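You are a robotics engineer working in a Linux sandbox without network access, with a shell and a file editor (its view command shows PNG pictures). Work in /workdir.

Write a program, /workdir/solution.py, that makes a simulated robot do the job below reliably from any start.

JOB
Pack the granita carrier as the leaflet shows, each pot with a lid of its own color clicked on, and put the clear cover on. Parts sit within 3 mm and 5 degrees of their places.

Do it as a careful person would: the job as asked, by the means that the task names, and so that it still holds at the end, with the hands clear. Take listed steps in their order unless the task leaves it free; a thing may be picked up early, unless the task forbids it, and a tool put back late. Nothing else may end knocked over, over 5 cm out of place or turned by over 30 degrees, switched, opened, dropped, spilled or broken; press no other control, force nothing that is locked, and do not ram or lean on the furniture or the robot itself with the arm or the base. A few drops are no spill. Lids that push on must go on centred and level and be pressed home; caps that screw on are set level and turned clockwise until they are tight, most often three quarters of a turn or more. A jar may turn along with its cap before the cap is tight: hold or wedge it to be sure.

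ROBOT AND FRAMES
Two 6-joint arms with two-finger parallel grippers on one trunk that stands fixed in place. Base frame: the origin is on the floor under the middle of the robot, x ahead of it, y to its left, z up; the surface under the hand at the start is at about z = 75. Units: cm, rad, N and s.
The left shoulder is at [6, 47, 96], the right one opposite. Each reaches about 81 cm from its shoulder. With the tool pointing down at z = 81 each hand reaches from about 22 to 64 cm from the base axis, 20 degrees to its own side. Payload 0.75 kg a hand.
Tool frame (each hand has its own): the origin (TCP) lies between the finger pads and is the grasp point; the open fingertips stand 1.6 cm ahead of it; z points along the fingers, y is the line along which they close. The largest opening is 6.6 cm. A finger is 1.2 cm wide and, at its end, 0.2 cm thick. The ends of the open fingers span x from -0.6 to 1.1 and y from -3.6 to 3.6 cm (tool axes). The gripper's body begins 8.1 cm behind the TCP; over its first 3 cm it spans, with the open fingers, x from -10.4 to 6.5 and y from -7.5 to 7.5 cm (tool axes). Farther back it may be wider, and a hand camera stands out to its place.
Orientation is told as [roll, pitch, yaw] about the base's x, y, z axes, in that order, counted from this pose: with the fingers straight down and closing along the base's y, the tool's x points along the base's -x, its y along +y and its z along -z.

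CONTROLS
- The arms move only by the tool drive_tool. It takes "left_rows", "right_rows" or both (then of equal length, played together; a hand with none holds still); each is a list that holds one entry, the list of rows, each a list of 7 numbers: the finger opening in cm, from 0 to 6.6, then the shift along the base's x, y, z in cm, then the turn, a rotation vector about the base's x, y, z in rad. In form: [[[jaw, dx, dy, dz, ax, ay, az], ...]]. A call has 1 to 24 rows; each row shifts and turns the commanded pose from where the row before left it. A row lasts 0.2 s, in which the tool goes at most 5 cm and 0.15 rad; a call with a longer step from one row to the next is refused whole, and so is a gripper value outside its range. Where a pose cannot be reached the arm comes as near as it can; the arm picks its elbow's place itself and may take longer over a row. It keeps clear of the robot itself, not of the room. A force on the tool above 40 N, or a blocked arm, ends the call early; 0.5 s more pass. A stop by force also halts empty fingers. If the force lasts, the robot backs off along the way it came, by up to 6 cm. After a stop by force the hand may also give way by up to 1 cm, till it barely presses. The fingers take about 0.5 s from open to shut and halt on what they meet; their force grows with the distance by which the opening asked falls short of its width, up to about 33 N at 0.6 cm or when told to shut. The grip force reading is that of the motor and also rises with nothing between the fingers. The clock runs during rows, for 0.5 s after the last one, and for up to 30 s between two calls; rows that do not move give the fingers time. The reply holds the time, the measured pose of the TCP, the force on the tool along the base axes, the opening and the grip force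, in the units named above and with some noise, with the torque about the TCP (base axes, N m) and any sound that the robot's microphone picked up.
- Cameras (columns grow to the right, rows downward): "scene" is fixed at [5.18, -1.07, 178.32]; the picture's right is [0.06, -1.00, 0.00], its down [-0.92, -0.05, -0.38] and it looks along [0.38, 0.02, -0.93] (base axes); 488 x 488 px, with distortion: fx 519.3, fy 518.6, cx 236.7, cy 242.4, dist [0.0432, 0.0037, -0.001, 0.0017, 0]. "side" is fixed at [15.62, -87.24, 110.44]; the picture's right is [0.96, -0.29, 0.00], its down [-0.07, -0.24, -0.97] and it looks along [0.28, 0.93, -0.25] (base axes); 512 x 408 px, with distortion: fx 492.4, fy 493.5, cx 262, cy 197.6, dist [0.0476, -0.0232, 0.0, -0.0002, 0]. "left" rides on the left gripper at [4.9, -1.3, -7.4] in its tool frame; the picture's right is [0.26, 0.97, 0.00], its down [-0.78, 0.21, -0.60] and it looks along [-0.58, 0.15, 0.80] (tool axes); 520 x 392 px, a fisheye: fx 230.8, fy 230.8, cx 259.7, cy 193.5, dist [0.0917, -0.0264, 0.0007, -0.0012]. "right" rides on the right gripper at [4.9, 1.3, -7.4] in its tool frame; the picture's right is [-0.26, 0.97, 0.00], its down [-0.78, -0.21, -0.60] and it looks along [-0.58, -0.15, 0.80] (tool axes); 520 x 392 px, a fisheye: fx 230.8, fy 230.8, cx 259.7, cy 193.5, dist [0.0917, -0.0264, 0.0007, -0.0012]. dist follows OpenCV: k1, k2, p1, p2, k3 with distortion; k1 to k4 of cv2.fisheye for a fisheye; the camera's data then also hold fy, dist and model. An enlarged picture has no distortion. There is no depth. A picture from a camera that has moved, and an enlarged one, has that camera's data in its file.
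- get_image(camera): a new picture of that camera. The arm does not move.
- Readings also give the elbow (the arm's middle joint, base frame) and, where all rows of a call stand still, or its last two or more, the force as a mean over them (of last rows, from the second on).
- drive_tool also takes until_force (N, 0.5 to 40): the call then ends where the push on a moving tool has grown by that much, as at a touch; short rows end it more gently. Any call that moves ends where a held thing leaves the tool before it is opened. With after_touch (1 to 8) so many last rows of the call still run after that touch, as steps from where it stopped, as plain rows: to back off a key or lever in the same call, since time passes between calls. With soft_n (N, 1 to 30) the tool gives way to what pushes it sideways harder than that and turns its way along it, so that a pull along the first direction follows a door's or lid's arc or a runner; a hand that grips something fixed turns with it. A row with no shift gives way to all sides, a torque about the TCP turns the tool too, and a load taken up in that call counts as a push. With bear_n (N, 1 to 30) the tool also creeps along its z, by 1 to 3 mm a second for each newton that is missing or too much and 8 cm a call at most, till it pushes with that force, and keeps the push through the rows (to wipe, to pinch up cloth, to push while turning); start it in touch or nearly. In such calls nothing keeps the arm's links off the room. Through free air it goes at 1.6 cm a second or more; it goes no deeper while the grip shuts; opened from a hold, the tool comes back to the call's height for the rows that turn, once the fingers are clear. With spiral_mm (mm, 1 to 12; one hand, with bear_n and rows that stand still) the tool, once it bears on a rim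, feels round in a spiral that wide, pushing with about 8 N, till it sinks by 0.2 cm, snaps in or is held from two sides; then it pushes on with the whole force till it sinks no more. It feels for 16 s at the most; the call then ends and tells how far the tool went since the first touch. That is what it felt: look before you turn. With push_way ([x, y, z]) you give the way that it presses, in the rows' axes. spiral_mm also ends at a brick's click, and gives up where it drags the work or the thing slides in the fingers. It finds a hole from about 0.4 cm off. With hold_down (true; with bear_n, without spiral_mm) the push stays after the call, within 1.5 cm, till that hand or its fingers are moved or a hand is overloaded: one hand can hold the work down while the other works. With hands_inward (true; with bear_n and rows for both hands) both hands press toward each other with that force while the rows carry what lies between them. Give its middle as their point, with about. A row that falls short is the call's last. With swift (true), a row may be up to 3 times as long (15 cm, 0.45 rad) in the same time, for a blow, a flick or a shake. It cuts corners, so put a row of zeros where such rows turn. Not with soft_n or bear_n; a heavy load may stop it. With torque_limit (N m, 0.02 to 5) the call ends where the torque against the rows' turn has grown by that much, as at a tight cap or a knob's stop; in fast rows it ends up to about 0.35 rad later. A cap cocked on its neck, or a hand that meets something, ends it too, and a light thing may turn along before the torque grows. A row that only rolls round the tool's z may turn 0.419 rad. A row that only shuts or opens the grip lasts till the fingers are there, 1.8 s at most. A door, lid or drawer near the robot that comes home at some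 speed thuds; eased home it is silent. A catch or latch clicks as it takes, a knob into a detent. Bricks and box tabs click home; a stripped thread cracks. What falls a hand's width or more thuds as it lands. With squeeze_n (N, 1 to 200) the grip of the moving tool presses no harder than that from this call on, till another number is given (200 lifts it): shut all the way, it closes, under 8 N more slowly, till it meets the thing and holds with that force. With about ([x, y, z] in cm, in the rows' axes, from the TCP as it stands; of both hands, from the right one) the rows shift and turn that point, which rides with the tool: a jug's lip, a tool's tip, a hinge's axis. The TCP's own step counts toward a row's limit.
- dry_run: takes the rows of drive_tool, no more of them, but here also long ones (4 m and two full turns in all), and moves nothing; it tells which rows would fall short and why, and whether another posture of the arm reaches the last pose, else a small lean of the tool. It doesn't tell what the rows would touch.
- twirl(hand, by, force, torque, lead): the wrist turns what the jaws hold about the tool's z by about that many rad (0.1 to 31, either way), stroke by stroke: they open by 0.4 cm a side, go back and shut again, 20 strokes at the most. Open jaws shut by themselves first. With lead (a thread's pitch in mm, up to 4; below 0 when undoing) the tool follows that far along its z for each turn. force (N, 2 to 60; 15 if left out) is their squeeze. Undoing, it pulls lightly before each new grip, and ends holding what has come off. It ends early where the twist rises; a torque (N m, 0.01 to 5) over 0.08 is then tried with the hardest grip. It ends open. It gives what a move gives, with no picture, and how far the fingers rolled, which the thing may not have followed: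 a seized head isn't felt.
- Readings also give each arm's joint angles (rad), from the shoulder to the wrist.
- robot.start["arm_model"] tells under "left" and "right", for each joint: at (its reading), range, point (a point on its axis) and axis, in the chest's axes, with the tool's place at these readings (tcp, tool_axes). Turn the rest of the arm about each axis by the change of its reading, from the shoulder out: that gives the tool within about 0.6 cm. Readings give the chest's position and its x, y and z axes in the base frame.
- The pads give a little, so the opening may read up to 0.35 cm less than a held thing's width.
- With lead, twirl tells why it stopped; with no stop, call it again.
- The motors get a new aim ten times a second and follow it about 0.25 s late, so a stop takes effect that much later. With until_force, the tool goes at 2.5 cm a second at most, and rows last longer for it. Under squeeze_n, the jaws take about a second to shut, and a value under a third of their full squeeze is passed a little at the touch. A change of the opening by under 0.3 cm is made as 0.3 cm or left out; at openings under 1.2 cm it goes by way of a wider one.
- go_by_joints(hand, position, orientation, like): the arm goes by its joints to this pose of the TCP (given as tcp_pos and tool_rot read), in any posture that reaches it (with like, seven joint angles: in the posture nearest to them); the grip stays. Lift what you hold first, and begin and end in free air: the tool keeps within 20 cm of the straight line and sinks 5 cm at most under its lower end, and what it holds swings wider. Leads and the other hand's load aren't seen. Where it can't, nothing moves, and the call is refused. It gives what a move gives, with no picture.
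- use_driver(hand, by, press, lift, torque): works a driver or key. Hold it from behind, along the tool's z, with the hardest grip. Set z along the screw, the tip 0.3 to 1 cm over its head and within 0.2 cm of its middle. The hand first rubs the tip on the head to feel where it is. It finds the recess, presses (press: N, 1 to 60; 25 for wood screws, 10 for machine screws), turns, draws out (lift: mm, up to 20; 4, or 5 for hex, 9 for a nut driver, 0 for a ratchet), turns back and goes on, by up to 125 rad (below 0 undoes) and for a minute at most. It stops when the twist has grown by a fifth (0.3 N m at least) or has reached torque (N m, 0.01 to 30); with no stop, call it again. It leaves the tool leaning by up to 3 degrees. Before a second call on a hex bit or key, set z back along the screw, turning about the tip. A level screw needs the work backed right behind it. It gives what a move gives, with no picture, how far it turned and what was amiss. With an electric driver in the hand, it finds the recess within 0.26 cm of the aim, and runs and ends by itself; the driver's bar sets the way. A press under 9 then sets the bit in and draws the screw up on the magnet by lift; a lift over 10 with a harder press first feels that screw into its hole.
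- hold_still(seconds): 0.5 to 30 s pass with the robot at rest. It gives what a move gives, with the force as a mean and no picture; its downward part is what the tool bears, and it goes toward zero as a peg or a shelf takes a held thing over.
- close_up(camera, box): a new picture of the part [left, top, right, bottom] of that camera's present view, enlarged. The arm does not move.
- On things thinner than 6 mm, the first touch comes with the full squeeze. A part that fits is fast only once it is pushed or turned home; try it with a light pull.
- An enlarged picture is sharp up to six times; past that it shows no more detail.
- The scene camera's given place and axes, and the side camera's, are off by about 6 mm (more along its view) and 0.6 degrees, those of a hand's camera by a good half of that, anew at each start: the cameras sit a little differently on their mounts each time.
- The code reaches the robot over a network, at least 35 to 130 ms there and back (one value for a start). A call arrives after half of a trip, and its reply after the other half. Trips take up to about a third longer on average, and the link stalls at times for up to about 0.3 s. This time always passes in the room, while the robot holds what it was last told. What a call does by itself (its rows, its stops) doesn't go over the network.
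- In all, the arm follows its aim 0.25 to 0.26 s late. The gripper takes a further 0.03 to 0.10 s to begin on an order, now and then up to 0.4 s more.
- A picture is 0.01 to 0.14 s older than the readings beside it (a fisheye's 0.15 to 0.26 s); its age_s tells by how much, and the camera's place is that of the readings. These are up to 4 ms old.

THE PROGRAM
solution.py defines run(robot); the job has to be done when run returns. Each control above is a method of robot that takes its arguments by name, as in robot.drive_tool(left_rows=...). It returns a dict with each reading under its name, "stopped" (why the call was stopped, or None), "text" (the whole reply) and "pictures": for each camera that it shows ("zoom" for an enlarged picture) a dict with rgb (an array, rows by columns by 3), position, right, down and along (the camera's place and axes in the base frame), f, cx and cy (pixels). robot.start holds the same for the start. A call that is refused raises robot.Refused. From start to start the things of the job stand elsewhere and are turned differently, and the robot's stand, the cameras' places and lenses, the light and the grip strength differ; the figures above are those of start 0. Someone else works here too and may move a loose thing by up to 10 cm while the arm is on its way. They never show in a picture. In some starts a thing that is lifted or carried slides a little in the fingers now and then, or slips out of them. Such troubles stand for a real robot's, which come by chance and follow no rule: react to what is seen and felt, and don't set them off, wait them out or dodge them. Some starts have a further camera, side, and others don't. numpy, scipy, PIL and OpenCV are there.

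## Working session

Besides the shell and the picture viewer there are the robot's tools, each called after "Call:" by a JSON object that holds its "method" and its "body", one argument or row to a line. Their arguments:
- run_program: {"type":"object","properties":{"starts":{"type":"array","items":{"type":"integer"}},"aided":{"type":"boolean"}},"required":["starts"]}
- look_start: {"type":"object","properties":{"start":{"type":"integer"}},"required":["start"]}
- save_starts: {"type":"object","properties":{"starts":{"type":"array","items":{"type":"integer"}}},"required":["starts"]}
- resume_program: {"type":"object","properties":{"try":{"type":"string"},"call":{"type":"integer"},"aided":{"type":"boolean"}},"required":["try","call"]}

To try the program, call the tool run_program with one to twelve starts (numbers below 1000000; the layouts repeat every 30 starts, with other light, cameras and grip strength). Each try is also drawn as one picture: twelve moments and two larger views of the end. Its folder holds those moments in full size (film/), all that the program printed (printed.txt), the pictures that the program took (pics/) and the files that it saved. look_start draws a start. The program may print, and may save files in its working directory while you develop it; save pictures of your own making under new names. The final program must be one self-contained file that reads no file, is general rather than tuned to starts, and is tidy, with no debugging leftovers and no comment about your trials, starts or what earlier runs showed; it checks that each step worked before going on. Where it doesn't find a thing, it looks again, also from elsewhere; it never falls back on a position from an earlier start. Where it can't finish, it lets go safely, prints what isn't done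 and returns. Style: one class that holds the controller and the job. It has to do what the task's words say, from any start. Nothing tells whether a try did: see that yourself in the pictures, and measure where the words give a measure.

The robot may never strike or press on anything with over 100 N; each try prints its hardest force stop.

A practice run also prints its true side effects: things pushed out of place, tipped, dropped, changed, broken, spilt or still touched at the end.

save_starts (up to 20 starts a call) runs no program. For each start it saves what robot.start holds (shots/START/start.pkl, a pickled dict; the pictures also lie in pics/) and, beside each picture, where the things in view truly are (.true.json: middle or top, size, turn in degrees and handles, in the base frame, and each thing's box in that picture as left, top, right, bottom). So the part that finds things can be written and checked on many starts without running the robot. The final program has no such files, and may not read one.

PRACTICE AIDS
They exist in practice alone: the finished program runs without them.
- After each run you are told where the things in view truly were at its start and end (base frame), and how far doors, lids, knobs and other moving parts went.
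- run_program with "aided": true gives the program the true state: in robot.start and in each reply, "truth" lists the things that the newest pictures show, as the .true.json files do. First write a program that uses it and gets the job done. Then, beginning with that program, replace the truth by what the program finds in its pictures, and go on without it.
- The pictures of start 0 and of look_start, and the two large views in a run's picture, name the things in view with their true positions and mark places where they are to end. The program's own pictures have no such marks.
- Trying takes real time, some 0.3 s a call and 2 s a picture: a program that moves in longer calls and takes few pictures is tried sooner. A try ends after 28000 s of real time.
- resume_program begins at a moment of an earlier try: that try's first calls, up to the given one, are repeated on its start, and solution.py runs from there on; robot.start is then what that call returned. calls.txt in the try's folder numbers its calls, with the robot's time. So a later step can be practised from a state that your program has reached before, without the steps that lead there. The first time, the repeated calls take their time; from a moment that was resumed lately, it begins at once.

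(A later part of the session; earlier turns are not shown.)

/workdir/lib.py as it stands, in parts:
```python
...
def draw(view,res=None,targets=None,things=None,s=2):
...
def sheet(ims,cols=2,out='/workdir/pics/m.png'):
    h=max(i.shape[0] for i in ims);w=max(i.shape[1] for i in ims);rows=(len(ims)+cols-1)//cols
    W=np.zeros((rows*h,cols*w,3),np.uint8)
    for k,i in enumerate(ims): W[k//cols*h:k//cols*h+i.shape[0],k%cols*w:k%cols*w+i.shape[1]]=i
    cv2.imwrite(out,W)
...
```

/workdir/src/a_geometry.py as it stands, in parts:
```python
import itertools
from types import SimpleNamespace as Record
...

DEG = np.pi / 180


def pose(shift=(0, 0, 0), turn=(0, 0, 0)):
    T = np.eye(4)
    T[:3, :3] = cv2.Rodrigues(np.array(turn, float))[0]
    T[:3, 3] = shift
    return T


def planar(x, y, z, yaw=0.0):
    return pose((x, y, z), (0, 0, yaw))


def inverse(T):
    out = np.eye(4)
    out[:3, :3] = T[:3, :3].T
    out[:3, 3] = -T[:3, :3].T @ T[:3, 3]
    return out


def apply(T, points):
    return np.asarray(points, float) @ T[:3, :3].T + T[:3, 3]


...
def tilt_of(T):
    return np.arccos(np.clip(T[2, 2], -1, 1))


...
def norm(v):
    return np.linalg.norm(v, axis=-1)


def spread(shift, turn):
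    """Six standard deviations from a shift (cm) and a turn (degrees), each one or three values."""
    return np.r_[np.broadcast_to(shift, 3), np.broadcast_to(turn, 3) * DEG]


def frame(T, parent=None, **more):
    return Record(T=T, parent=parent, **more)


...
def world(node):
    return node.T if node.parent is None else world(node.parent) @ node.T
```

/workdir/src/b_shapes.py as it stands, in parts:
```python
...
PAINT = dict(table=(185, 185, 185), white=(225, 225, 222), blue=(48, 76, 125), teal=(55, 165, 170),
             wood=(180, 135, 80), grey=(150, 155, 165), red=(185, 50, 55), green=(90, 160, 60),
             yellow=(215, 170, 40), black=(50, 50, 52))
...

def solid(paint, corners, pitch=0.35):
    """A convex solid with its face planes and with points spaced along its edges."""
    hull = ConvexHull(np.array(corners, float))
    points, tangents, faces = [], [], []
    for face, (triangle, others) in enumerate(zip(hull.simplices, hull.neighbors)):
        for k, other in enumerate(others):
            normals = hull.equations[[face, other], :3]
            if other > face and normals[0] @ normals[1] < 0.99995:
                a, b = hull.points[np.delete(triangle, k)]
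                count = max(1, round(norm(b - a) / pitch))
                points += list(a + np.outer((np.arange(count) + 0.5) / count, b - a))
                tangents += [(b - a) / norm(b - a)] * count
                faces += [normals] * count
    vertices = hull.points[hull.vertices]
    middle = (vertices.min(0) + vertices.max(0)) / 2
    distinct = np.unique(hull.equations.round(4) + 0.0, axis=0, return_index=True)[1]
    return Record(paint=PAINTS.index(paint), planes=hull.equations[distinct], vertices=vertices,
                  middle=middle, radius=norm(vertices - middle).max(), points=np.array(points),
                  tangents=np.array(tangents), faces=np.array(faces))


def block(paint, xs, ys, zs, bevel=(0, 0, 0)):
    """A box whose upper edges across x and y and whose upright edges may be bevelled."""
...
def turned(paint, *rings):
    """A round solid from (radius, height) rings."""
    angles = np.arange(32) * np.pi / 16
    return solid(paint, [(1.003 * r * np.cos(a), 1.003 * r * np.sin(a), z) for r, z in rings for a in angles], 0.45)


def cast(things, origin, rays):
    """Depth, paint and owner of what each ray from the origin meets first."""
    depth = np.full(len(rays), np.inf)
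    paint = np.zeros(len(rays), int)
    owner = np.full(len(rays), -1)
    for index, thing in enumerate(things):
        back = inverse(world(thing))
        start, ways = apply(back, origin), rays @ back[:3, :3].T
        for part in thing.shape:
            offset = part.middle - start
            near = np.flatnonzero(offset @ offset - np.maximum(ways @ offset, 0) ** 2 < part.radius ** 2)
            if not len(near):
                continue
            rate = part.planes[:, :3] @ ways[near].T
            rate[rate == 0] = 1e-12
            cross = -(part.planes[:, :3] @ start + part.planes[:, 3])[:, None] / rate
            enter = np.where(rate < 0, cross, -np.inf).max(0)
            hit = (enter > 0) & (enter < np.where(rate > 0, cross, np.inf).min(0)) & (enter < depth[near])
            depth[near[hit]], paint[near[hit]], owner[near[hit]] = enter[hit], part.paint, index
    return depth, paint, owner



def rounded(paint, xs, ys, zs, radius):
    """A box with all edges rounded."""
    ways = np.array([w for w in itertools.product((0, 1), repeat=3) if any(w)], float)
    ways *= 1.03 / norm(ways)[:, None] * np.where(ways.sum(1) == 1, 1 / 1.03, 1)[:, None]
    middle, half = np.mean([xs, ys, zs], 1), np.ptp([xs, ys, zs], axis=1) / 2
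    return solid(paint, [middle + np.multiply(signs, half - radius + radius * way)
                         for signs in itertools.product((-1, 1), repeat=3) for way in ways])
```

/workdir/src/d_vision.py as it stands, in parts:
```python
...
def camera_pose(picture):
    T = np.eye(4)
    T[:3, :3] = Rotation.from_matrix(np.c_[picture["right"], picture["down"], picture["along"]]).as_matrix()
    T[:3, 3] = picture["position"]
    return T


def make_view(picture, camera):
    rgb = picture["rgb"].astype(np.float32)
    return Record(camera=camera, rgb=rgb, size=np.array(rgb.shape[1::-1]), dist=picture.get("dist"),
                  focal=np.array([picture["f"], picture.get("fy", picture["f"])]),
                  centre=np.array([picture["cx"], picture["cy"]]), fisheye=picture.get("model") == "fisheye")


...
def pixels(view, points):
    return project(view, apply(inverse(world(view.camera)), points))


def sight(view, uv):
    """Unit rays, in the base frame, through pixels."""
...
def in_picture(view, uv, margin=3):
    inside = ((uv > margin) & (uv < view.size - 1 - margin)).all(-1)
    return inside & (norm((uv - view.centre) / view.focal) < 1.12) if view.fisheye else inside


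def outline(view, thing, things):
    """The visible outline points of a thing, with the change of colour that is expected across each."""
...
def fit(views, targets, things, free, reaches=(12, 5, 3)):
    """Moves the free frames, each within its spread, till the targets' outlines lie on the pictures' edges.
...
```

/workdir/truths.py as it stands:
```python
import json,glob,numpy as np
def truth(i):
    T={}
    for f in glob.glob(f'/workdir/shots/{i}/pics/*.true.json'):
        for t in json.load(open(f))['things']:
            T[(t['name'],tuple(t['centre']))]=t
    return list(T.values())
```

View /workdir/pics/m.png

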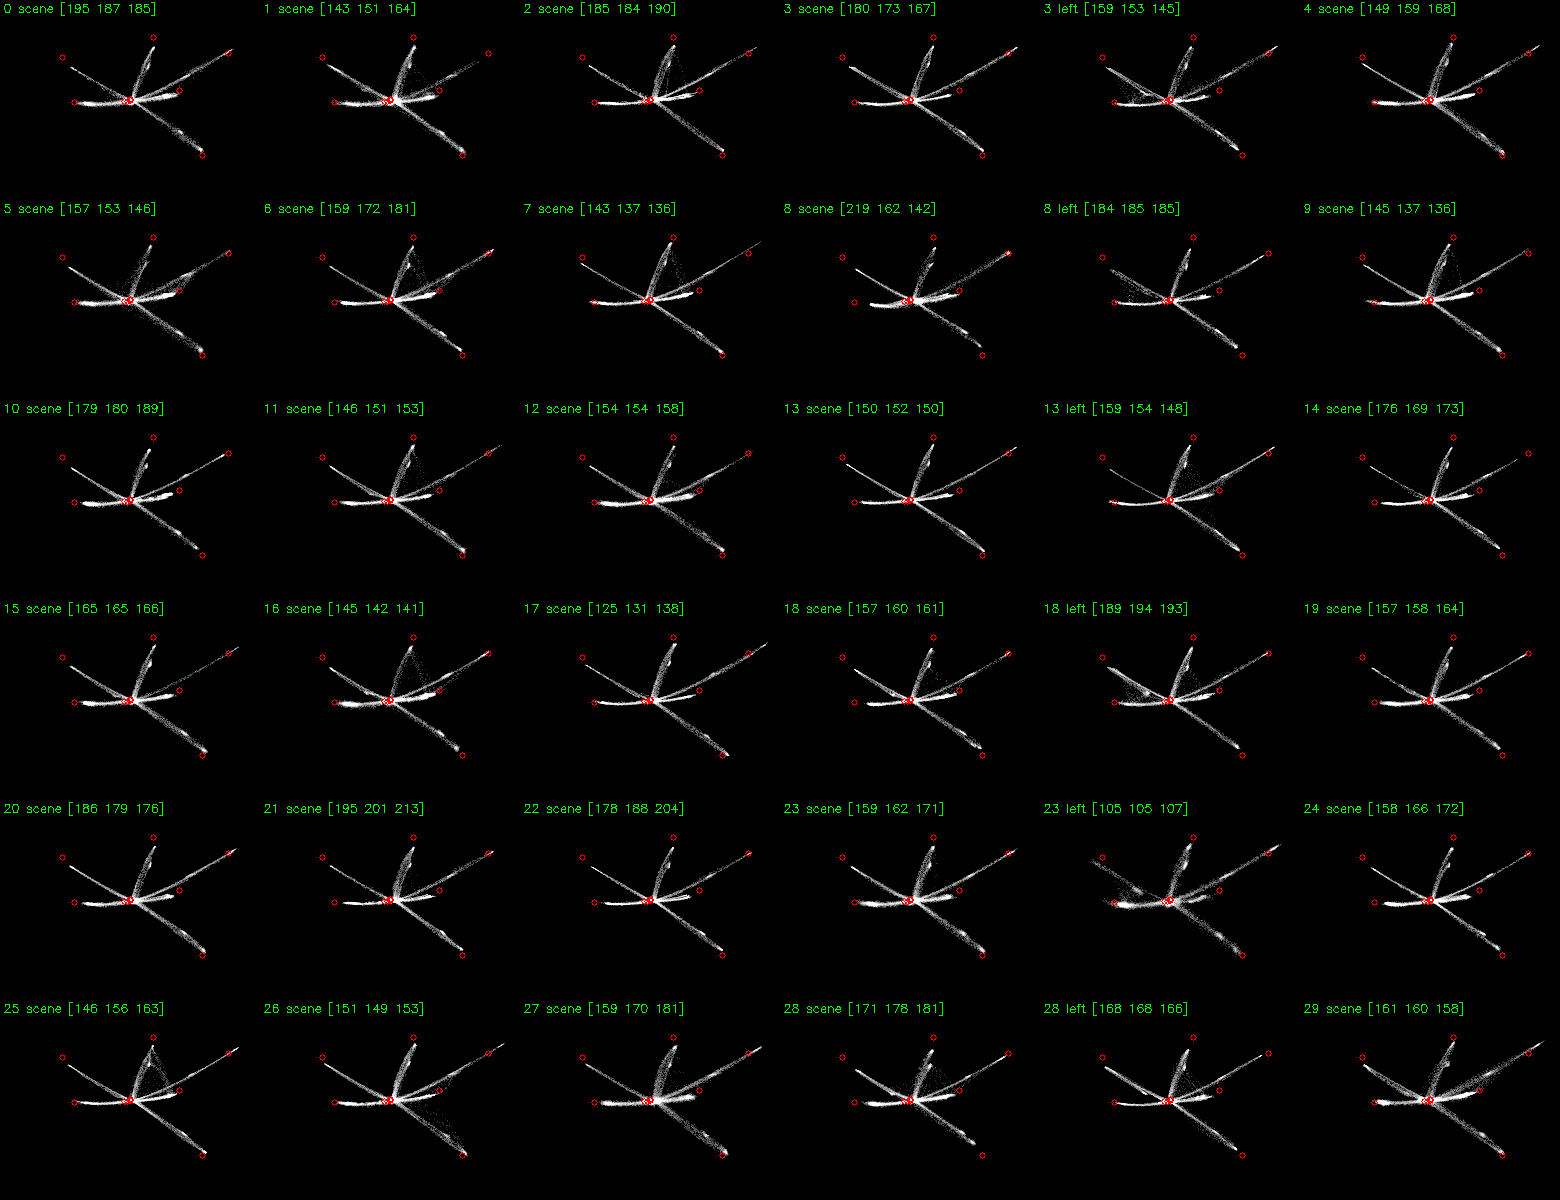

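```bash
cd /workdir && python3 - <<'E'
s=open('src/b_shapes.py').read()
a=s.index('PAINT = ');b=s.index('def solid')
s=s[:a]+'''PAINT = dict(table=(185, 185, 185), white=(225, 225, 222), grey=(150, 155, 165), black=(50, 50, 52),
             blue=(52, 78, 122), teal=(62, 165, 175), wood=(170, 130, 86),
             red=(185, 52, 57), green=(97, 160, 68), yellow=(215, 170, 42))
PAINTS = list(PAINT)
FIRST_HUE = PAINTS.index("blue")
FLAVOURS = ("red", "green", "yellow")
LOG_PAINT = np.log(np.array(list(PAINT.values())) + 12.0)


'''+s[b:]
a=s.index('def cast');b=s.index('def rounded')
cast=s[a:b]; s=s[:a]+s[b:]
s+='''

def bounds(solids):
    vertices = np.vstack([part.vertices for part in solids])
    return vertices.min(0), vertices.max(0)


def pierces(middle, radius, rays):
    return np.flatnonzero(middle @ middle - np.maximum(rays @ middle, 0) ** 2 < radius ** 2)


def cast(things, origin, rays):
    """Depth, paint and owner of what each ray from the origin meets first."""
    depth = np.full(len(rays), np.inf)
    paint = np.zeros(len(rays), int)
    owner = np.full(len(rays), -1)
    for index, thing in enumerate(things):
        back = inverse(world(thing))
        start, ways = apply(back, origin), rays @ back[:3, :3].T
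        low, high = bounds(thing.shape)
        close = pierces((low + high) / 2 - start, norm(high - low) / 2, ways)
        for part in thing.shape if len(close) else ():
            near = close[pierces(part.middle - start, part.radius, ways[close])]
            if not len(near):
                continue
            rate = part.planes[:, :3] @ ways[near].T
            rate[rate == 0] = 1e-12
            cross = -(part.planes[:, :3] @ start + part.planes[:, 3])[:, None] / rate
            enter = np.where(rate < 0, cross, -np.inf).max(0)
            hit = (enter > 0) & (enter < np.where(rate > 0, cross, np.inf).min(0)) & (enter < depth[near])
            depth[near[hit]], paint[near[hit]], owner[near[hit]] = enter[hit], part.paint, index
    return depth, paint, owner


def clearance(poses, points, things, cap=2.0):
    """For each pose of a cloud of points: how far it keeps from the table and the things, up to cap."""
    poses = np.reshape(poses, (-1, 4, 4))
    cloud = (points @ poses[:, :3, :3].transpose(0, 2, 1) + poses[:, None, :3, 3]).reshape(-1, 3)
    room = np.minimum(cloud[:, 2] - TABLE, cap)
    for thing in things:
        T, (low, high) = world(thing), bounds(thing.hull)
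        corners = apply(T, list(itertools.product(*zip(low, high))))
        near = np.flatnonzero(cloud[:, 2] < corners[:, 2].max() + cap)
        near = near[((cloud[near] > corners.min(0) - cap) & (cloud[near] < corners.max(0) + cap)).all(1)]
        local = apply(inverse(T), cloud[near])
        for part in thing.hull if len(near) else ():
            beyond = norm(np.maximum(np.maximum(part.low - local, local - part.high), 0))
            inner = beyond < cap
            depth = (local[inner] @ part.planes[:, :3].T + part.planes[:, 3]).max(1, initial=-np.inf)
            depth = np.where(beyond[inner] > 0, np.maximum(depth, beyond[inner]), depth)
            room[near[inner]] = np.minimum(room[near[inner]], depth)
    return room.reshape(len(poses), -1).min(1)


def skin(solids, pitch):
    """Points about a pitch apart on the edges and faces of solids."""
    points = []
    for part in solids:
        for a, b, c in part.vertices[ConvexHull(part.vertices).simplices]:
            count = int(max(norm(a - b), norm(b - c), norm(c - a)) / pitch * 2) + 1
            points += [(i * a + j * b + (count - i - j) * c) / count
                       for i in range(count + 1) for j in range(count + 1 - i)]
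    points = np.vstack([part.vertices for part in solids] + [part.points for part in solids] + [points])
    kept = np.unique(np.floor(points / pitch), axis=0, return_index=True)[1]
    return points[kept]
'''
s=s.replace("""    middle = (vertices.min(0) + vertices.max(0)) / 2
""","""    low, high = vertices.min(0), vertices.max(0)
""").replace("""                  middle=middle, radius=norm(vertices - middle).max(), points=np.array(points),
                  tangents=np.array(tangents), faces=np.array(faces))""","""                  low=low, high=high, middle=(low + high) / 2, radius=norm(vertices - (low + high) / 2).max(),
                  points=np.array(points), tangents=np.array(tangents), faces=np.array(faces))""")
s=s.replace("""    vertices = np.vstack([part.vertices for part in solids])
    return vertices.min(0), vertices.max(0)""","""    return np.min([part.low for part in solids], 0), np.max([part.high for part in solids], 0)""")
open('src/b_shapes.py','w').write(s)
s=open('src/a_geometry.py').read()
s=s.replace("DEG = np.pi / 180\n","DEG = np.pi / 180\nTABLE = 75.0\n")
open('src/a_geometry.py','w').write(s)
E
cat > src/c_things.py <<'E'


# ----------------------------------------------------------------------------
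# The things of the job. Each has its origin in the middle of its foot, x along its length.
# The carrier's y points to its spoon pocket.
# ----------------------------------------------------------------------------

FLOOR, RIM, LEDGE = 1.0, 4.2, 3.2
CELLS = [(x, y) for y in (1.9, -4.1) for x in (-6.0, 0.0, 6.0)]
RACK_SLOTS = (("long divider", 0, 0), ("short divider", -6.65, -4.84), ("short divider", 6.65, -4.84))
LEAFLET_LEAN = pose(turn=(60 * DEG, 0, 0))
PANEL, PANEL_SCALE = np.array([10.2, 5.4]), 0.41
SIGNS = (-1, 1)


def carrier_shape():
    parts = [block("blue", (-11.2, 11.2), (-6.9, 6.9), (0, FLOOR)),
             block("white", (-11.2, 11.2), (4.7, 5.1), (FLOOR, 4.0), (0, 0.05, 0))]
    for s in SIGNS:
        for x, y, heights in ((12.2, 7.85, (0, RIM)), (12.7, 8.4, (2.7, LEDGE))):
            end = ((11.2, y), (x - 0.6, y), (x - 0.18, y - 0.18), (x, y - 0.6))
            parts.append(solid("blue", [(s * a, t * b, z) for t in SIGNS for z in heights for a, b in end]))
            parts.append(block("blue", (-11.2, 11.2), (s * 6.9, s * y), heights))
        parts.append(block("white", (s * 8.8, s * 9.2), (-6.9, 4.7), (FLOOR, 4.0), (0.05, 0, 0)))
        corner = ((11.2, FLOOR), (11.2, 4.0), (6.18, FLOOR), (6.18, 3.8), (6.38, 4.0))
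        parts.append(solid("white", [(s * x, y, z) for y in (5.1, 6.9) for x, z in corner]))
        for t in SIGNS:
            rib = t * np.array([0.26, 0.6])
            parts.append(block("white", (s * 8.8, s * 8.3), rib - 1.1, (FLOOR, 3.8), (0, 0.1, 0)))
            parts += [block("white", rib + 3 * s, ys, (FLOOR, 3.8), (0.1, 0, 0)) for ys in ((4.2, 4.7), (-6.9, -6.4))]
    return parts


def rack_shape():
    parts = [block("wood", (-13.45, 13.45), (-6.25, 1.4), (0, 1.2), (0, 0, 0.6))]
    for name, x, y in RACK_SLOTS:
        reach = 9.4 if name == "long divider" else 6.4
        parts += [block("wood", (x - reach, x + reach), (y + s * 0.28, y + s * 0.65), (1.2, 1.95)) for s in SIGNS]
    return parts


def divider_shape(spans, whole, notched):
    return ([block("grey", (spans[0][0], spans[-1][1]), (-0.2, 0.2), whole)]
            + [block("grey", span, (-0.2, 0.2), notched) for span in spans])


def pot_shape(colour):
    levels = ((colour, 0, 2.97), ("white", 2.97, 3.76), (colour, 3.76, 5.4))
    return [turned(paint, *[(2.11 + 0.24 * z / 5.4, z) for z in heights]) for paint, *heights in levels]


def handle_shape():
    return ([rounded("blue", (-4.48, 4.48), (-0.68, 0.68), (7.2, 8.6), 0.3)]
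            + [rounded("blue", (s * 3.2, s * 4.42), (-0.61, 0.61), (5.8, 7.7), 0.18) for s in SIGNS])


def leaflet_shape(layout=()):
    """The leaning board with its picture of the carrier from above, and with the lids in that if they are known."""
    def printed(paint, corners, layer):
        flat = [(*(PANEL + PANEL_SCALE * np.array(corner)), z) for corner in corners for z in (0, 0.01 * layer)]
        return solid(paint, apply(LEAFLET_LEAN, flat))

    board = solid("white", apply(LEAFLET_LEAN, list(itertools.product((-21.2, 21.2), (0, 30), (-0.3, 0)))), 1.0)
    parts = [board, printed("blue", itertools.product((-12.7, 12.7), (-8.4, 8.4)), 1)]
    parts += [printed("teal", itertools.product((s * 9.3, s * 11.1), (-6.7, 4.5)), 2) for s in SIGNS]
    parts += [printed("white", itertools.product((s * 6.2, s * 11.2), (4.7, 6.9)), 2) for s in SIGNS]
    parts.append(printed("wood", itertools.product((-6, 6), (5.2, 6.8)), 2))
    circle = 2.7 * np.c_[np.cos(np.arange(12) * np.pi / 6), np.sin(np.arange(12) * np.pi / 6)]
    return parts + [printed(colour, cell + circle, 2) for cell, colour in zip(CELLS, layout)]


@functools.cache
def kind(name, colour=None):
    """Shape, collision hull and grip data of a kind of thing.

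    period: the turn after which it looks the same (0 if round); width: what the fingers close on;
    pad: height at which the pads take it; spots: where along its length; squeeze: N; give: play of the open fingers.
    """
    def made(shape, hull=None, period=np.pi, **grip):
        hull = hull or [solid("table", np.vstack([part.vertices for part in shape]))]
        return dict(name=name, colour=colour, shape=shape, hull=hull, period=period,
                    height=bounds(hull)[1][2], points=skin(hull, 1.0), **grip)

    if name == "carrier":
        return made(carrier_shape(), carrier_shape(), 2 * np.pi, paint="blue")
    if name == "rack":
        return made(rack_shape(), rack_shape(), 2 * np.pi, paint="wood")
    if name == "leaflet":
        return made(leaflet_shape(), leaflet_shape()[:1], 2 * np.pi, paint="blue")
    if name == "long divider":
        shape = divider_shape(((-8.75, -3.28), (-2.72, 2.72), (3.28, 8.75)), (0, 1.6), (1.6, 3.2))
        return made(shape, paint="grey", width=0.4, pad=2.1, spots=(0, 1.5, 4.5, 6), squeeze=33, give=1.6)
    if name == "short divider":
        shape = divider_shape(((-5.75, -0.27), (0.27, 5.75)), (1.6, 3.2), (0, 1.6))
        return made(shape, paint="grey", width=0.4, pad=2.1, spots=(-2.4, 2.4, 3.2), squeeze=33, give=1.6)
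    if name == "freezer pack":
        shape = [rounded("teal", (-5.58, 5.58), (-0.89, 0.89), (0, 6.2), 0.28)]
        hull = [block("teal", (-5.6, 5.6), (-0.9, 0.9), (0, 6.2))]
        return made(shape, hull, paint="teal", width=1.8, pad=4.7, spots=(0, 1.5, 3), squeeze=33, give=1.4)
    if name == "spoon packet":
        shape = [block("wood", (-6, 6), (-0.8, 0.8), (0, 5.6))]
        return made(shape, paint="wood", width=1.6, pad=4.4, spots=(0, 1.5, 3, 4.5), squeeze=15, give=1.4)
    if name == "pot":
        return made(pot_shape(colour), period=0, paint=colour, width=4.6, pad=4.3, spots=(0,), squeeze=15, give=1.4)
    if name == "lid":
        shape = [turned(colour, (2.67, 0), (2.67, 1.25), (2.1, 1.7))]
        return made(shape, period=0, paint=colour, width=5.35, pad=0.95, spots=(0,), squeeze=15, give=1.25)
    hull = [block("table", (-12.65, 12.65), (-8.3, 8.3), (0, 5.8)), block("blue", (-4.5, 4.5), (-0.7, 0.7), (5.8, 8.6))]
    return made(handle_shape(), hull, paint="blue", width=1.4, pad=7.8, spots=(0, 1), squeeze=33, give=2.0)


def make_thing(name, colour=None, T=np.eye(4), parent=None):
    return frame(T.copy(), parent, **kind(name, colour))


def label(thing):
    return f"{thing.colour} {thing.name}" if thing.colour else thing.name


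# ----------------------------------------------------------------------------
# The gripper, in the tool's frame, and the arm
# ----------------------------------------------------------------------------

PAD = np.array([0.35, 0, 1.0])
HAND_LENGTH, UPPER_ARM, FOREARM = 19.98, np.array([5.955, 0, 30.0]), 30.0
JOINT_AXES = (2, 1, 1, 2, 1, 2)
JOINT_LOW = np.array([-3.05, -1.81, 0.2, -3.05, -1.83, -3.05])
JOINT_HIGH = np.array([3.05, 1.22, 3.1, 3.05, 2.2, 3.05])


@functools.cache
def finger_tip(s):
    section = ((1.6, (-0.15, 0.86), (0, 0.1)), (-4.6, (-2.35, 2.1), (0.6, 2.85)))
    return [solid("black", [(x, s * y, z) for z, xs, ys in section for x in xs for y in ys], 0.12)]


@functools.cache
def finger_root(s):
    bulge = [(1.7 + 1.3 * np.cos(a), s * y, -4.9 + 1.6 * np.sin(a))
             for a in np.arange(8) * np.pi / 4 for y in (0.45, 3.1)]
    return [solid("black", bulge), block("black", (-2.7, 1.9), (s * 0.4, s * 3.2), (-8.1, -4.5))]


@functools.cache
def hand_body():
    return [block("black", (-2.3, 2.1), (-7.6, 7.6), (-10.8, -8.0)),
            block("black", (-12, -3), (-2.4, 2.4), (-14.2, -9.8)),
            block("black", (-3.3, 3.3), (-3.3, 3.3), (-23, -10.8))]


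@functools.cache
def hand_points(opening):
    """Points on the fingers, on the gripper's body and on its camera."""
    camera = block("black", (4.6, 6.7), (-2.4, 2.4), (-9.4, -7.4))
    points = [skin(hand_body(), 2.4), skin([camera], 1.3)]
    for s in SIGNS:
        fine, coarse = skin(finger_tip(s), 0.4), skin(finger_tip(s) + finger_root(s), 1.3)
        points.append(np.r_[fine[fine[:, 2] > -1.0], coarse[coarse[:, 2] <= -1.0]] + (0, s * opening / 2, 0))
    return np.vstack(points)


@functools.cache
def limb(length):
    return [block("black", (-3.2, 3.2), (-3.6, 3.6), (-3, length + 3))]


def links(shoulder, q):
    """Poses of the six joints and of the tool."""
    origins = (shoulder, (0, 0, 0), UPPER_ARM, (0, 0, FOREARM), (0, 0, 0), (0, 0, 0))
    steps = [pose(origin, np.eye(3)[axis] * angle) for origin, axis, angle in zip(origins, JOINT_AXES, q)]
    return list(itertools.accumulate(steps + [pose((0, 0, HAND_LENGTH))], np.matmul))


def forward(shoulder, q):
    return links(shoulder, q)[-1]


def jacobian(shoulder, q):
    *joints, tool = links(shoulder, q)
    axes = np.array([T[:3, axis] for T, axis in zip(joints, JOINT_AXES)])
    return np.c_[np.cross(axes, [tool[:3, 3] - T[:3, 3] for T in joints]), axes].T


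def wrist_of(T):
    return T[..., :3, 3] - HAND_LENGTH * T[..., :3, 2]


def joints_for(shoulder, T):
    """Joint angles, with the elbow up and the wrist bent down, for one tool pose or a stack of them."""
    x, y, z = np.moveaxis(wrist_of(T) - shoulder, -1, 0)
    upper, crank = norm(UPPER_ARM), np.arctan2(UPPER_ARM[0], UPPER_ARM[2])
    bend = np.arccos(np.clip((x * x + y * y + z * z - upper ** 2 - FOREARM ** 2) / (2 * upper * FOREARM), -1, 1))
    waist = np.arctan2(y, x)
    pitch = np.arctan2(np.hypot(x, y), z) - np.arctan2(FOREARM * np.sin(bend), upper + FOREARM * np.cos(bend))
    M = Rotation.from_euler("ZY", np.stack([waist, pitch + bend], -1)).inv().as_matrix() @ T[..., :3, :3]
    return np.stack([waist, pitch - crank, bend + crank, np.arctan2(M[..., 1, 2], M[..., 0, 2]),
                     np.arccos(np.clip(M[..., 2, 2], -1, 1)), np.arctan2(M[..., 2, 1], -M[..., 2, 0])], -1)


def leaning(heading, lean):
    """The tool with level jaws, its fingers leaning from straight down toward a heading."""
    return pose(turn=(0, 0, heading)) @ pose(turn=(0, np.pi - lean, 0))
E
sed -i 's/^import itertools/import functools\nimport itertools/' src/a_geometry.py
cat > src/e_search.py <<'E'


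# ----------------------------------------------------------------------------
# Finding things by their colours
# ----------------------------------------------------------------------------

GRID = 0.4
AREA = np.stack(np.meshgrid(np.arange(16, 96, GRID), np.arange(-62, 56, GRID), indexing="ij"), -1)


def chroma(logs):
    return (logs[..., 0] - logs[..., 2]) / 2 ** 0.5 + 1j * (logs @ [-1, 2, -1]) / 6 ** 0.5


def table_tint(view):
    """The colour that the grey table has in a picture."""
    points = np.c_[AREA[25:130:2, 50:235:2].reshape(-1, 2)]
    uv = pixels(view, np.c_[points, np.full(len(points), TABLE)])
    colours = view.rgb[tuple(uv[in_picture(view, uv)].round().astype(int).T[::-1])]
    if len(colours) < 50:
        return np.array(PAINT["table"], float)
    colours = colours[colours.sum(1) >= np.percentile(colours.sum(1), 40)]
    tints = chroma(np.log(colours + 12))
    support = [(abs(tints - tint) < 0.05).sum() * (1 - min(abs(tint) / 0.45, 0.99)) for tint in tints[::len(tints) // 60 + 1]]
    return np.median(colours[abs(tints - tints[::len(tints) // 60 + 1][np.argmax(support)]) < 0.05], 0)


def hues(view):
    """Per pixel the paint whose hue it has, or 0 where it is white, grey or black."""
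    if view.hues is None:
        balanced = cv2.GaussianBlur(view.rgb, (0, 0), 0.7) * PAINT["table"] / view.tint
        tint = chroma(np.log(balanced + 12))
        nearest = abs(np.angle(tint[..., None] / chroma(LOG_PAINT[FIRST_HUE:]))).argmin(2)
        view.hues = np.where(abs(tint) > 0.19, nearest + FIRST_HUE, 0)
    return view.hues


def footprint(corners, yaw):
    """A matched filter: what lies inside the outline counts, and what lies just round it counts against."""
    size = int(norm(corners).max() / GRID) + 5
    inside = np.zeros((2 * size + 1,) * 2, np.uint8)
    turned_corners = corners @ pose(turn=(0, 0, yaw))[:2, :2].T / GRID + size
    cv2.fillConvexPoly(inside, cv2.convexHull((16 * turned_corners[:, ::-1]).round().astype(np.int32)), 1, shift=4)
    around = cv2.dilate(inside, cv2.getStructuringElement(cv2.MORPH_ELLIPSE, (7, 7))) - inside
    return (inside / inside.sum() - 0.7 * around / around.sum()).astype(np.float32)


def guesses(view, thing, others, most, rest=np.eye(4)):
    """Poses on the table, likeliest first, at which the picture has the thing's colour in about its outline."""
    parts = [part for part in thing.shape if PAINTS[part.paint] == thing.paint]
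    corners = apply(rest, np.vstack([part.vertices for part in parts]))
    middle = (corners.min(0) + corners.max(0)) / 2
    mask = hues(view) == PAINTS.index(thing.paint)
    rows, columns = np.nonzero(mask)
    explained = cast(others, world(view.camera)[:3, 3], sight(view, np.c_[columns, rows].astype(float)))
    mask[rows, columns] = explained[1] != PAINTS.index(thing.paint)
    levels = middle[2] + np.ptp(corners[:, 2]) * np.array([0] if thing.name == "leaflet" else [-0.2, 0.5])
    maps = [pixels(view, np.dstack([AREA, np.full(AREA.shape[:2], TABLE + z)])).astype(np.float32) for z in levels]
    seen = np.mean([cv2.remap(mask.astype(np.float32), uv, None, cv2.INTER_LINEAR) for uv in maps], 0)
    if thing.name == "leaflet":
        yaws = np.arange(-130, -49, 10) * DEG
    elif thing.period == 0 and tilt_of(rest) < 0.1:
        yaws = np.zeros(1)
    else:
        yaws = np.arange(0, 180, 7.5) * DEG
    scores = np.array([cv2.filter2D(seen, -1, footprint((corners - middle)[:, :2], yaw)) for yaw in yaws])
    best, found = scores.max(0), []
    while len(found) < most and best.max() > 0.15:
        i, j = np.unravel_index(best.argmax(), best.shape)
        for half_turn in (0, np.pi) if thing.period > np.pi and thing.name != "leaflet" else (0,):
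            found.append(planar(*AREA[i, j], TABLE, yaws[scores[:, i, j].argmax()] + half_turn)
                         @ pose((-middle[0], -middle[1], 0)) @ rest)
        best[norm(AREA - AREA[i, j]) < 0.5 * np.ptp(corners[:, :2], axis=0).max()] = 0
    return found


def judge(view, thing, things):
    """How well the picture's colours bear a thing out.

    gain: the area (cm2) that is explained better with it than without; match: the share of its visible
    colour that is right; visible: the share of it that is in view.
    """
    eye, (low, high) = world(view.camera)[:3, 3], bounds([part for part in thing.shape if part.paint >= FIRST_HUE])
    corners = apply(world(thing), list(itertools.product(*zip(low, high))))
    uv = pixels(view, corners)
    first, last = np.maximum(uv.min(0), -view.size / 2), np.minimum(uv.max(0), 1.5 * view.size)
    step = max(np.sqrt(np.prod(np.maximum(last - first, 1)) / 2500), 1.0)
    uv = np.stack(np.meshgrid(*[np.arange(a, b, step) for a, b in zip(first, last)]), -1).reshape(-1, 2)
    rays = sight(view, uv)
    depth, own, _ = cast([thing], eye, rays)
    uv, rays, own, depth = (a[np.isfinite(depth)] for a in (uv, rays, own, depth))
    behind, without, _ = cast([other for other in things if other is not thing], eye, rays)
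    shown = in_picture(view, uv) & (depth < behind)
    seen = hues(view)[tuple(uv[shown].round().astype(int).T[::-1])]
    own, without = (np.where(a[shown] >= FIRST_HUE, a[shown], 0) for a in (own, without))
    area = (step * norm(corners.mean(0) - eye) / view.focal[0]) ** 2
    return Record(gain=area * ((seen == own).sum() - (seen == without).sum()),
                  match=((seen == own) & (own > 0)).sum() / max((own > 0).sum(), 1),
                  visible=shown.sum() / max(len(shown), 1))
E
python3 - <<'E'
s=open('/workdir/src/d_vision.py').read()
s=s.replace('''fisheye=picture.get("model") == "fisheye")''','''fisheye=picture.get("model") == "fisheye",
                  tint=None, hues=None)''')
open('/workdir/src/d_vision.py','w').write(s)
E
cat > t14.py <<'E'
import pickle,time
from lib import *
from truths import truth
ims=[]
t=time.time()
for n in('carrier','rack','leaflet','long divider','short divider','freezer pack','spoon packet','cover'): kind(n)
print(time.time()-t,len(hand_points(3.0)),{n:len(kind(n)['points']) for n in('long divider','cover','freezer pack')})
for i in (2,4,6,8,10,16,18,22,24,28,29,14):
    st=pickle.load(open(f'shots/{i}/start.pkl','rb')); p=st['pictures']['scene']; v=make_view(p,frame(camera_pose(p))); v.tint=table_tint(v)
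    things=[]; t=time.time(); out=[]
    def best(names,most):
        res=[]
        for n,c in names:
            for T in guesses(v,make_thing(n,c),things,most):
                th=make_thing(n,c,T); r=fit([v],[th],things+[th],[(th,spread([1.5,1.5,0],[0,0,10 if th.period else 0]))],(6,3)); j=judge(v,th,things)
                res.append((j.gain*r.share[0],th,j,r))
        return max(res,key=lambda x:x[0]) if res else None
    for names in [[('carrier',None)],[('leaflet',None)],[('rack',None)],[('freezer pack',None)],[('freezer pack',None)],[('cover',None)],[('spoon packet',None)]]+[[('pot',c),('lid',c)] for c in FLAVOURS for k in range(4)]:
        b=best(names,4 if len(names)==1 else 2)
        if b:
            things.append(b[1]); out.append('%s %.0f %.2f %.2f'%(b[1].name[:5],b[2].gain,b[2].match,b[3].share[0]))
            if b[1].name=='rack': things+=[make_thing(n,None,planar(x,y,1.2),b[1]) for n,x,y in RACK_SLOTS]
    print(i,'%.1f'%(time.time()-t),v.tint,' | '.join(out))
    ims.append(cv2.resize(draw(v,None,things,things,2),None,fx=.5,fy=.5,interpolation=cv2.INTER_AREA))
sheet(ims[:6],3)
E
python3 t14.py
```

```text
4.145220994949341 498 {'long divider': 144, 'cover': 1332, 'freezer pack': 168}
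2 11.3 [183. 183. 184.] carri 279 0.90 0.94 | rack 187 0.92 0.23 | freez 25 1.00 1.00 | freez 23 0.84 1.00 | cover 14 0.92 1.00 | spoon 23 0.82 0.84 | pot 25 0.95 1.00 | lid 25 0.99 1.00 | pot 24 0.97 1.00 | lid 24 0.98 0.81 | lid 25 0.92 1.00 | lid 23 0.98 1.00 | lid 17 0.85 0.94 | pot 20 0.80 0.75 | pot 24 0.93 0.94 | pot 20 0.86 0.56 | lid 10 0.70 0.59 | lid -1 0.32 0.31
4 5.7 [145. 155. 165.] carri 310 0.94 0.96 | leafl -47 0.15 0.10 | rack 155 0.83 0.55 | freez 25 0.94 0.98 | freez 24 1.00 1.00 | cover 14 0.91 1.00 | spoon 21 0.86 0.74 | lid 25 1.00 1.00 | lid 25 1.00 1.00 | pot 27 0.99 0.97 | lid 24 0.99 0.90 | lid 23 0.99 0.93 | lid 22 0.80 0.81 | lid 20 0.92 0.52 | lid 2 0.61 0.53 | pot 26 0.96 0.87 | lid 24 0.97 0.88 | lid 24 0.95 0.90 | lid 26 0.99 0.61
6 5.1 [157. 170. 178.] carri 272 0.86 0.89 | leafl -42 0.17 0.10 | rack 255 0.98 0.80 | freez 26 0.96 1.00 | cover 12 0.85 1.00 | spoon 27 0.83 0.73 | lid 26 1.00 1.00 | lid 27 1.00 0.87 | lid 23 0.95 0.96 | lid 22 0.95 0.96 | lid 22 0.97 1.00 | lid 20 0.77 0.83 | pot 15 0.87 1.00 | lid 1 0.47 0.37 | lid 25 0.99 1.00 | lid 25 0.95 0.93 | lid 24 0.98 0.93 | lid 24 0.87 0.60
8 5.9 [214. 160. 140.] carri 174 0.72 0.98 | leafl -35 0.13 0.17 | rack 215 0.92 0.44 | freez 21 0.91 1.00 | freez 15 0.75 0.65 | cover 6 0.70 1.00 | spoon 29 0.93 0.79 | pot 20 0.99 1.00 | pot 20 0.97 0.91 | lid 23 0.97 0.73 | pot -9 0.24 0.15 | lid 24 0.95 0.90 | lid 22 0.96 0.96 | pot 17 0.95 0.78 | pot 17 0.86 0.80 | lid 24 0.97 1.00 | lid 17 0.80 0.76 | lid 14 0.88 0.67 | lid 19 0.78 0.48
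10 5.8 [176. 177. 186.] carri 260 0.85 0.82 | leafl -13 0.22 0.05 | rack 256 0.98 0.46 | freez 19 0.76 0.66 | freez -3 0.00 0.00 | cover 3 0.93 1.00 | spoon 41 0.95 0.43 | lid 24 1.00 1.00 | pot 21 0.96 1.00 | pot 20 0.93 0.81 | pot -8 0.23 0.27 | lid 26 0.96 1.00 | lid 26 0.98 1.00 | pot 18 0.95 1.00 | lid 16 0.80 0.93 | lid 28 1.00 1.00 | pot 19 1.00 1.00 | lid 26 0.87 0.70 | pot 10 0.74 0.59
16 5.9 [143. 139. 139.] carri 305 0.93 0.98 | leafl -11 0.25 0.08 | rack 103 0.77 0.93 | freez 47 0.98 1.00 | freez 5 0.74 0.64 | cover 4 0.89 1.00 | spoon 38 0.95 0.45 | lid 23 0.98 1.00 | lid 22 0.95 0.86 | pot 19 0.96 0.96 | pot 12 0.79 0.68 | lid 23 0.98 0.90 | lid 21 0.84 0.68 | lid 18 0.84 0.83 | lid 22 0.80 0.54 | lid 25 1.00 0.96 | pot 21 0.99 1.00 | lid 24 0.96 0.97 | lid 27 1.00 0.69
18 5.8 [154. 155. 156.] carri 281 0.89 0.75 | leafl -29 0.23 0.14 | rack 186 0.99 0.51 | freez 21 0.76 0.97 | freez 27 0.82 0.78 | cover 6 0.68 0.48 | spoon 37 0.88 0.97 | lid 28 1.00 1.00 | lid 25 1.00 0.93 | pot 21 1.00 1.00 | pot 19 1.00 1.00 | lid 26 0.97 0.97 | lid 24 0.99 0.96 | pot 17 0.94 1.00 | lid 23 0.75 0.47 | lid 29 1.00 1.00 | lid 26 1.00 0.96 | pot 21 0.98 1.00 | pot 22 0.80 0.40
22 5.8 [175. 180. 191.] carri 217 0.79 0.92 | leafl -44 0.11 0.11 | rack 132 0.97 0.39 | freez 22 0.92 1.00 | freez 12 0.71 0.51 | cover 12 0.86 1.00 | spoon 17 0.81 1.00 | lid 24 1.00 0.92 | lid 24 1.00 0.89 | pot 20 0.97 0.75 | pot 22 0.96 0.67 | lid 23 0.98 0.73 | pot 16 0.90 0.95 | lid 15 0.91 1.00 | lid 16 0.80 0.80 | pot 21 0.97 0.75 | lid 21 0.92 0.72 | lid 23 0.89 0.63 | lid 12 0.73 0.50
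24 5.3 [156. 162. 167.] carri 276 0.86 1.00 | leafl -30 0.18 0.22 | rack 197 0.98 0.46 | freez 24 0.94 1.00 | freez 20 0.89 0.95 | cover 10 0.82 1.00 | spoon 23 0.82 0.68 | lid 25 1.00 1.00 | lid 23 0.99 1.00 | pot 19 0.97 1.00 | pot 21 0.95 0.77 | lid 21 0.96 1.00 | lid 23 0.92 0.67 | pot 15 0.87 1.00 | lid 14 0.76 0.83 | lid 24 1.00 1.00 | lid 19 0.84 0.83 | lid 13 0.68 0.40 | lid -10 0.26 0.00
28 5.6 [169. 174. 174.] carri 282 0.88 0.93 | leafl -5 0.17 0.10 | rack 260 0.98 0.54 | freez 40 0.95 0.84 | freez 37 0.90 0.84 | cover 6 0.79 1.00 | spoon 23 0.79 0.90 | lid 25 0.99 1.00 | pot 20 1.00 1.00 | lid 20 0.92 1.00 | lid 10 0.71 0.50 | lid 25 0.96 1.00 | pot 20 0.98 1.00 | pot 15 0.90 1.00 | lid 19 0.75 0.61 | lid 24 1.00 1.00 | pot 23 0.93 1.00 | pot 24 0.99 1.00 | lid 20 0.83 1.00
29 5.7 [156. 156. 156.] carri 329 0.91 1.00 | leafl -43 0.13 0.05 | rack 289 0.98 0.50 | freez 35 0.98 0.73 | freez 31 0.88 0.74 | cover 10 0.94 0.96 | spoon 19 0.79 1.00 | lid 24 1.00 1.00 | lid 26 1.00 0.86 | pot 28 0.99 0.79 | pot 21 1.00 1.00 | lid 23 0.96 0.85 | pot 22 0.91 0.77 | pot 18 0.96 0.78 | pot 5 0.59 0.33 | lid 27 1.00 1.00 | lid 25 0.96 0.93 | lid 25 0.91 0.72 | lid 27 0.94 0.63
14 6.1 [172. 165. 167.] carri 222 0.81 0.75 | leafl -48 0.11 0.04 | rack 96 0.73 0.95 | freez 22 0.88 0.79 | freez -12 0.01 0.00 | cover 7 0.66 0.47 | spoon 36 0.89 1.00 | lid 26 1.00 1.00 | lid 24 1.00 0.96 | lid 21 0.93 1.00 | lid 2 0.55 0.44 | lid 28 0.98 0.80 | lid 18 0.84 0.90 | lid 19 0.89 0.77 | lid 9 0.68 0.63 | lid 27 1.00 1.00 | lid 26 0.91 0.63 | pot 16 0.84 0.57 | pot 0 0.00 0.00
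```

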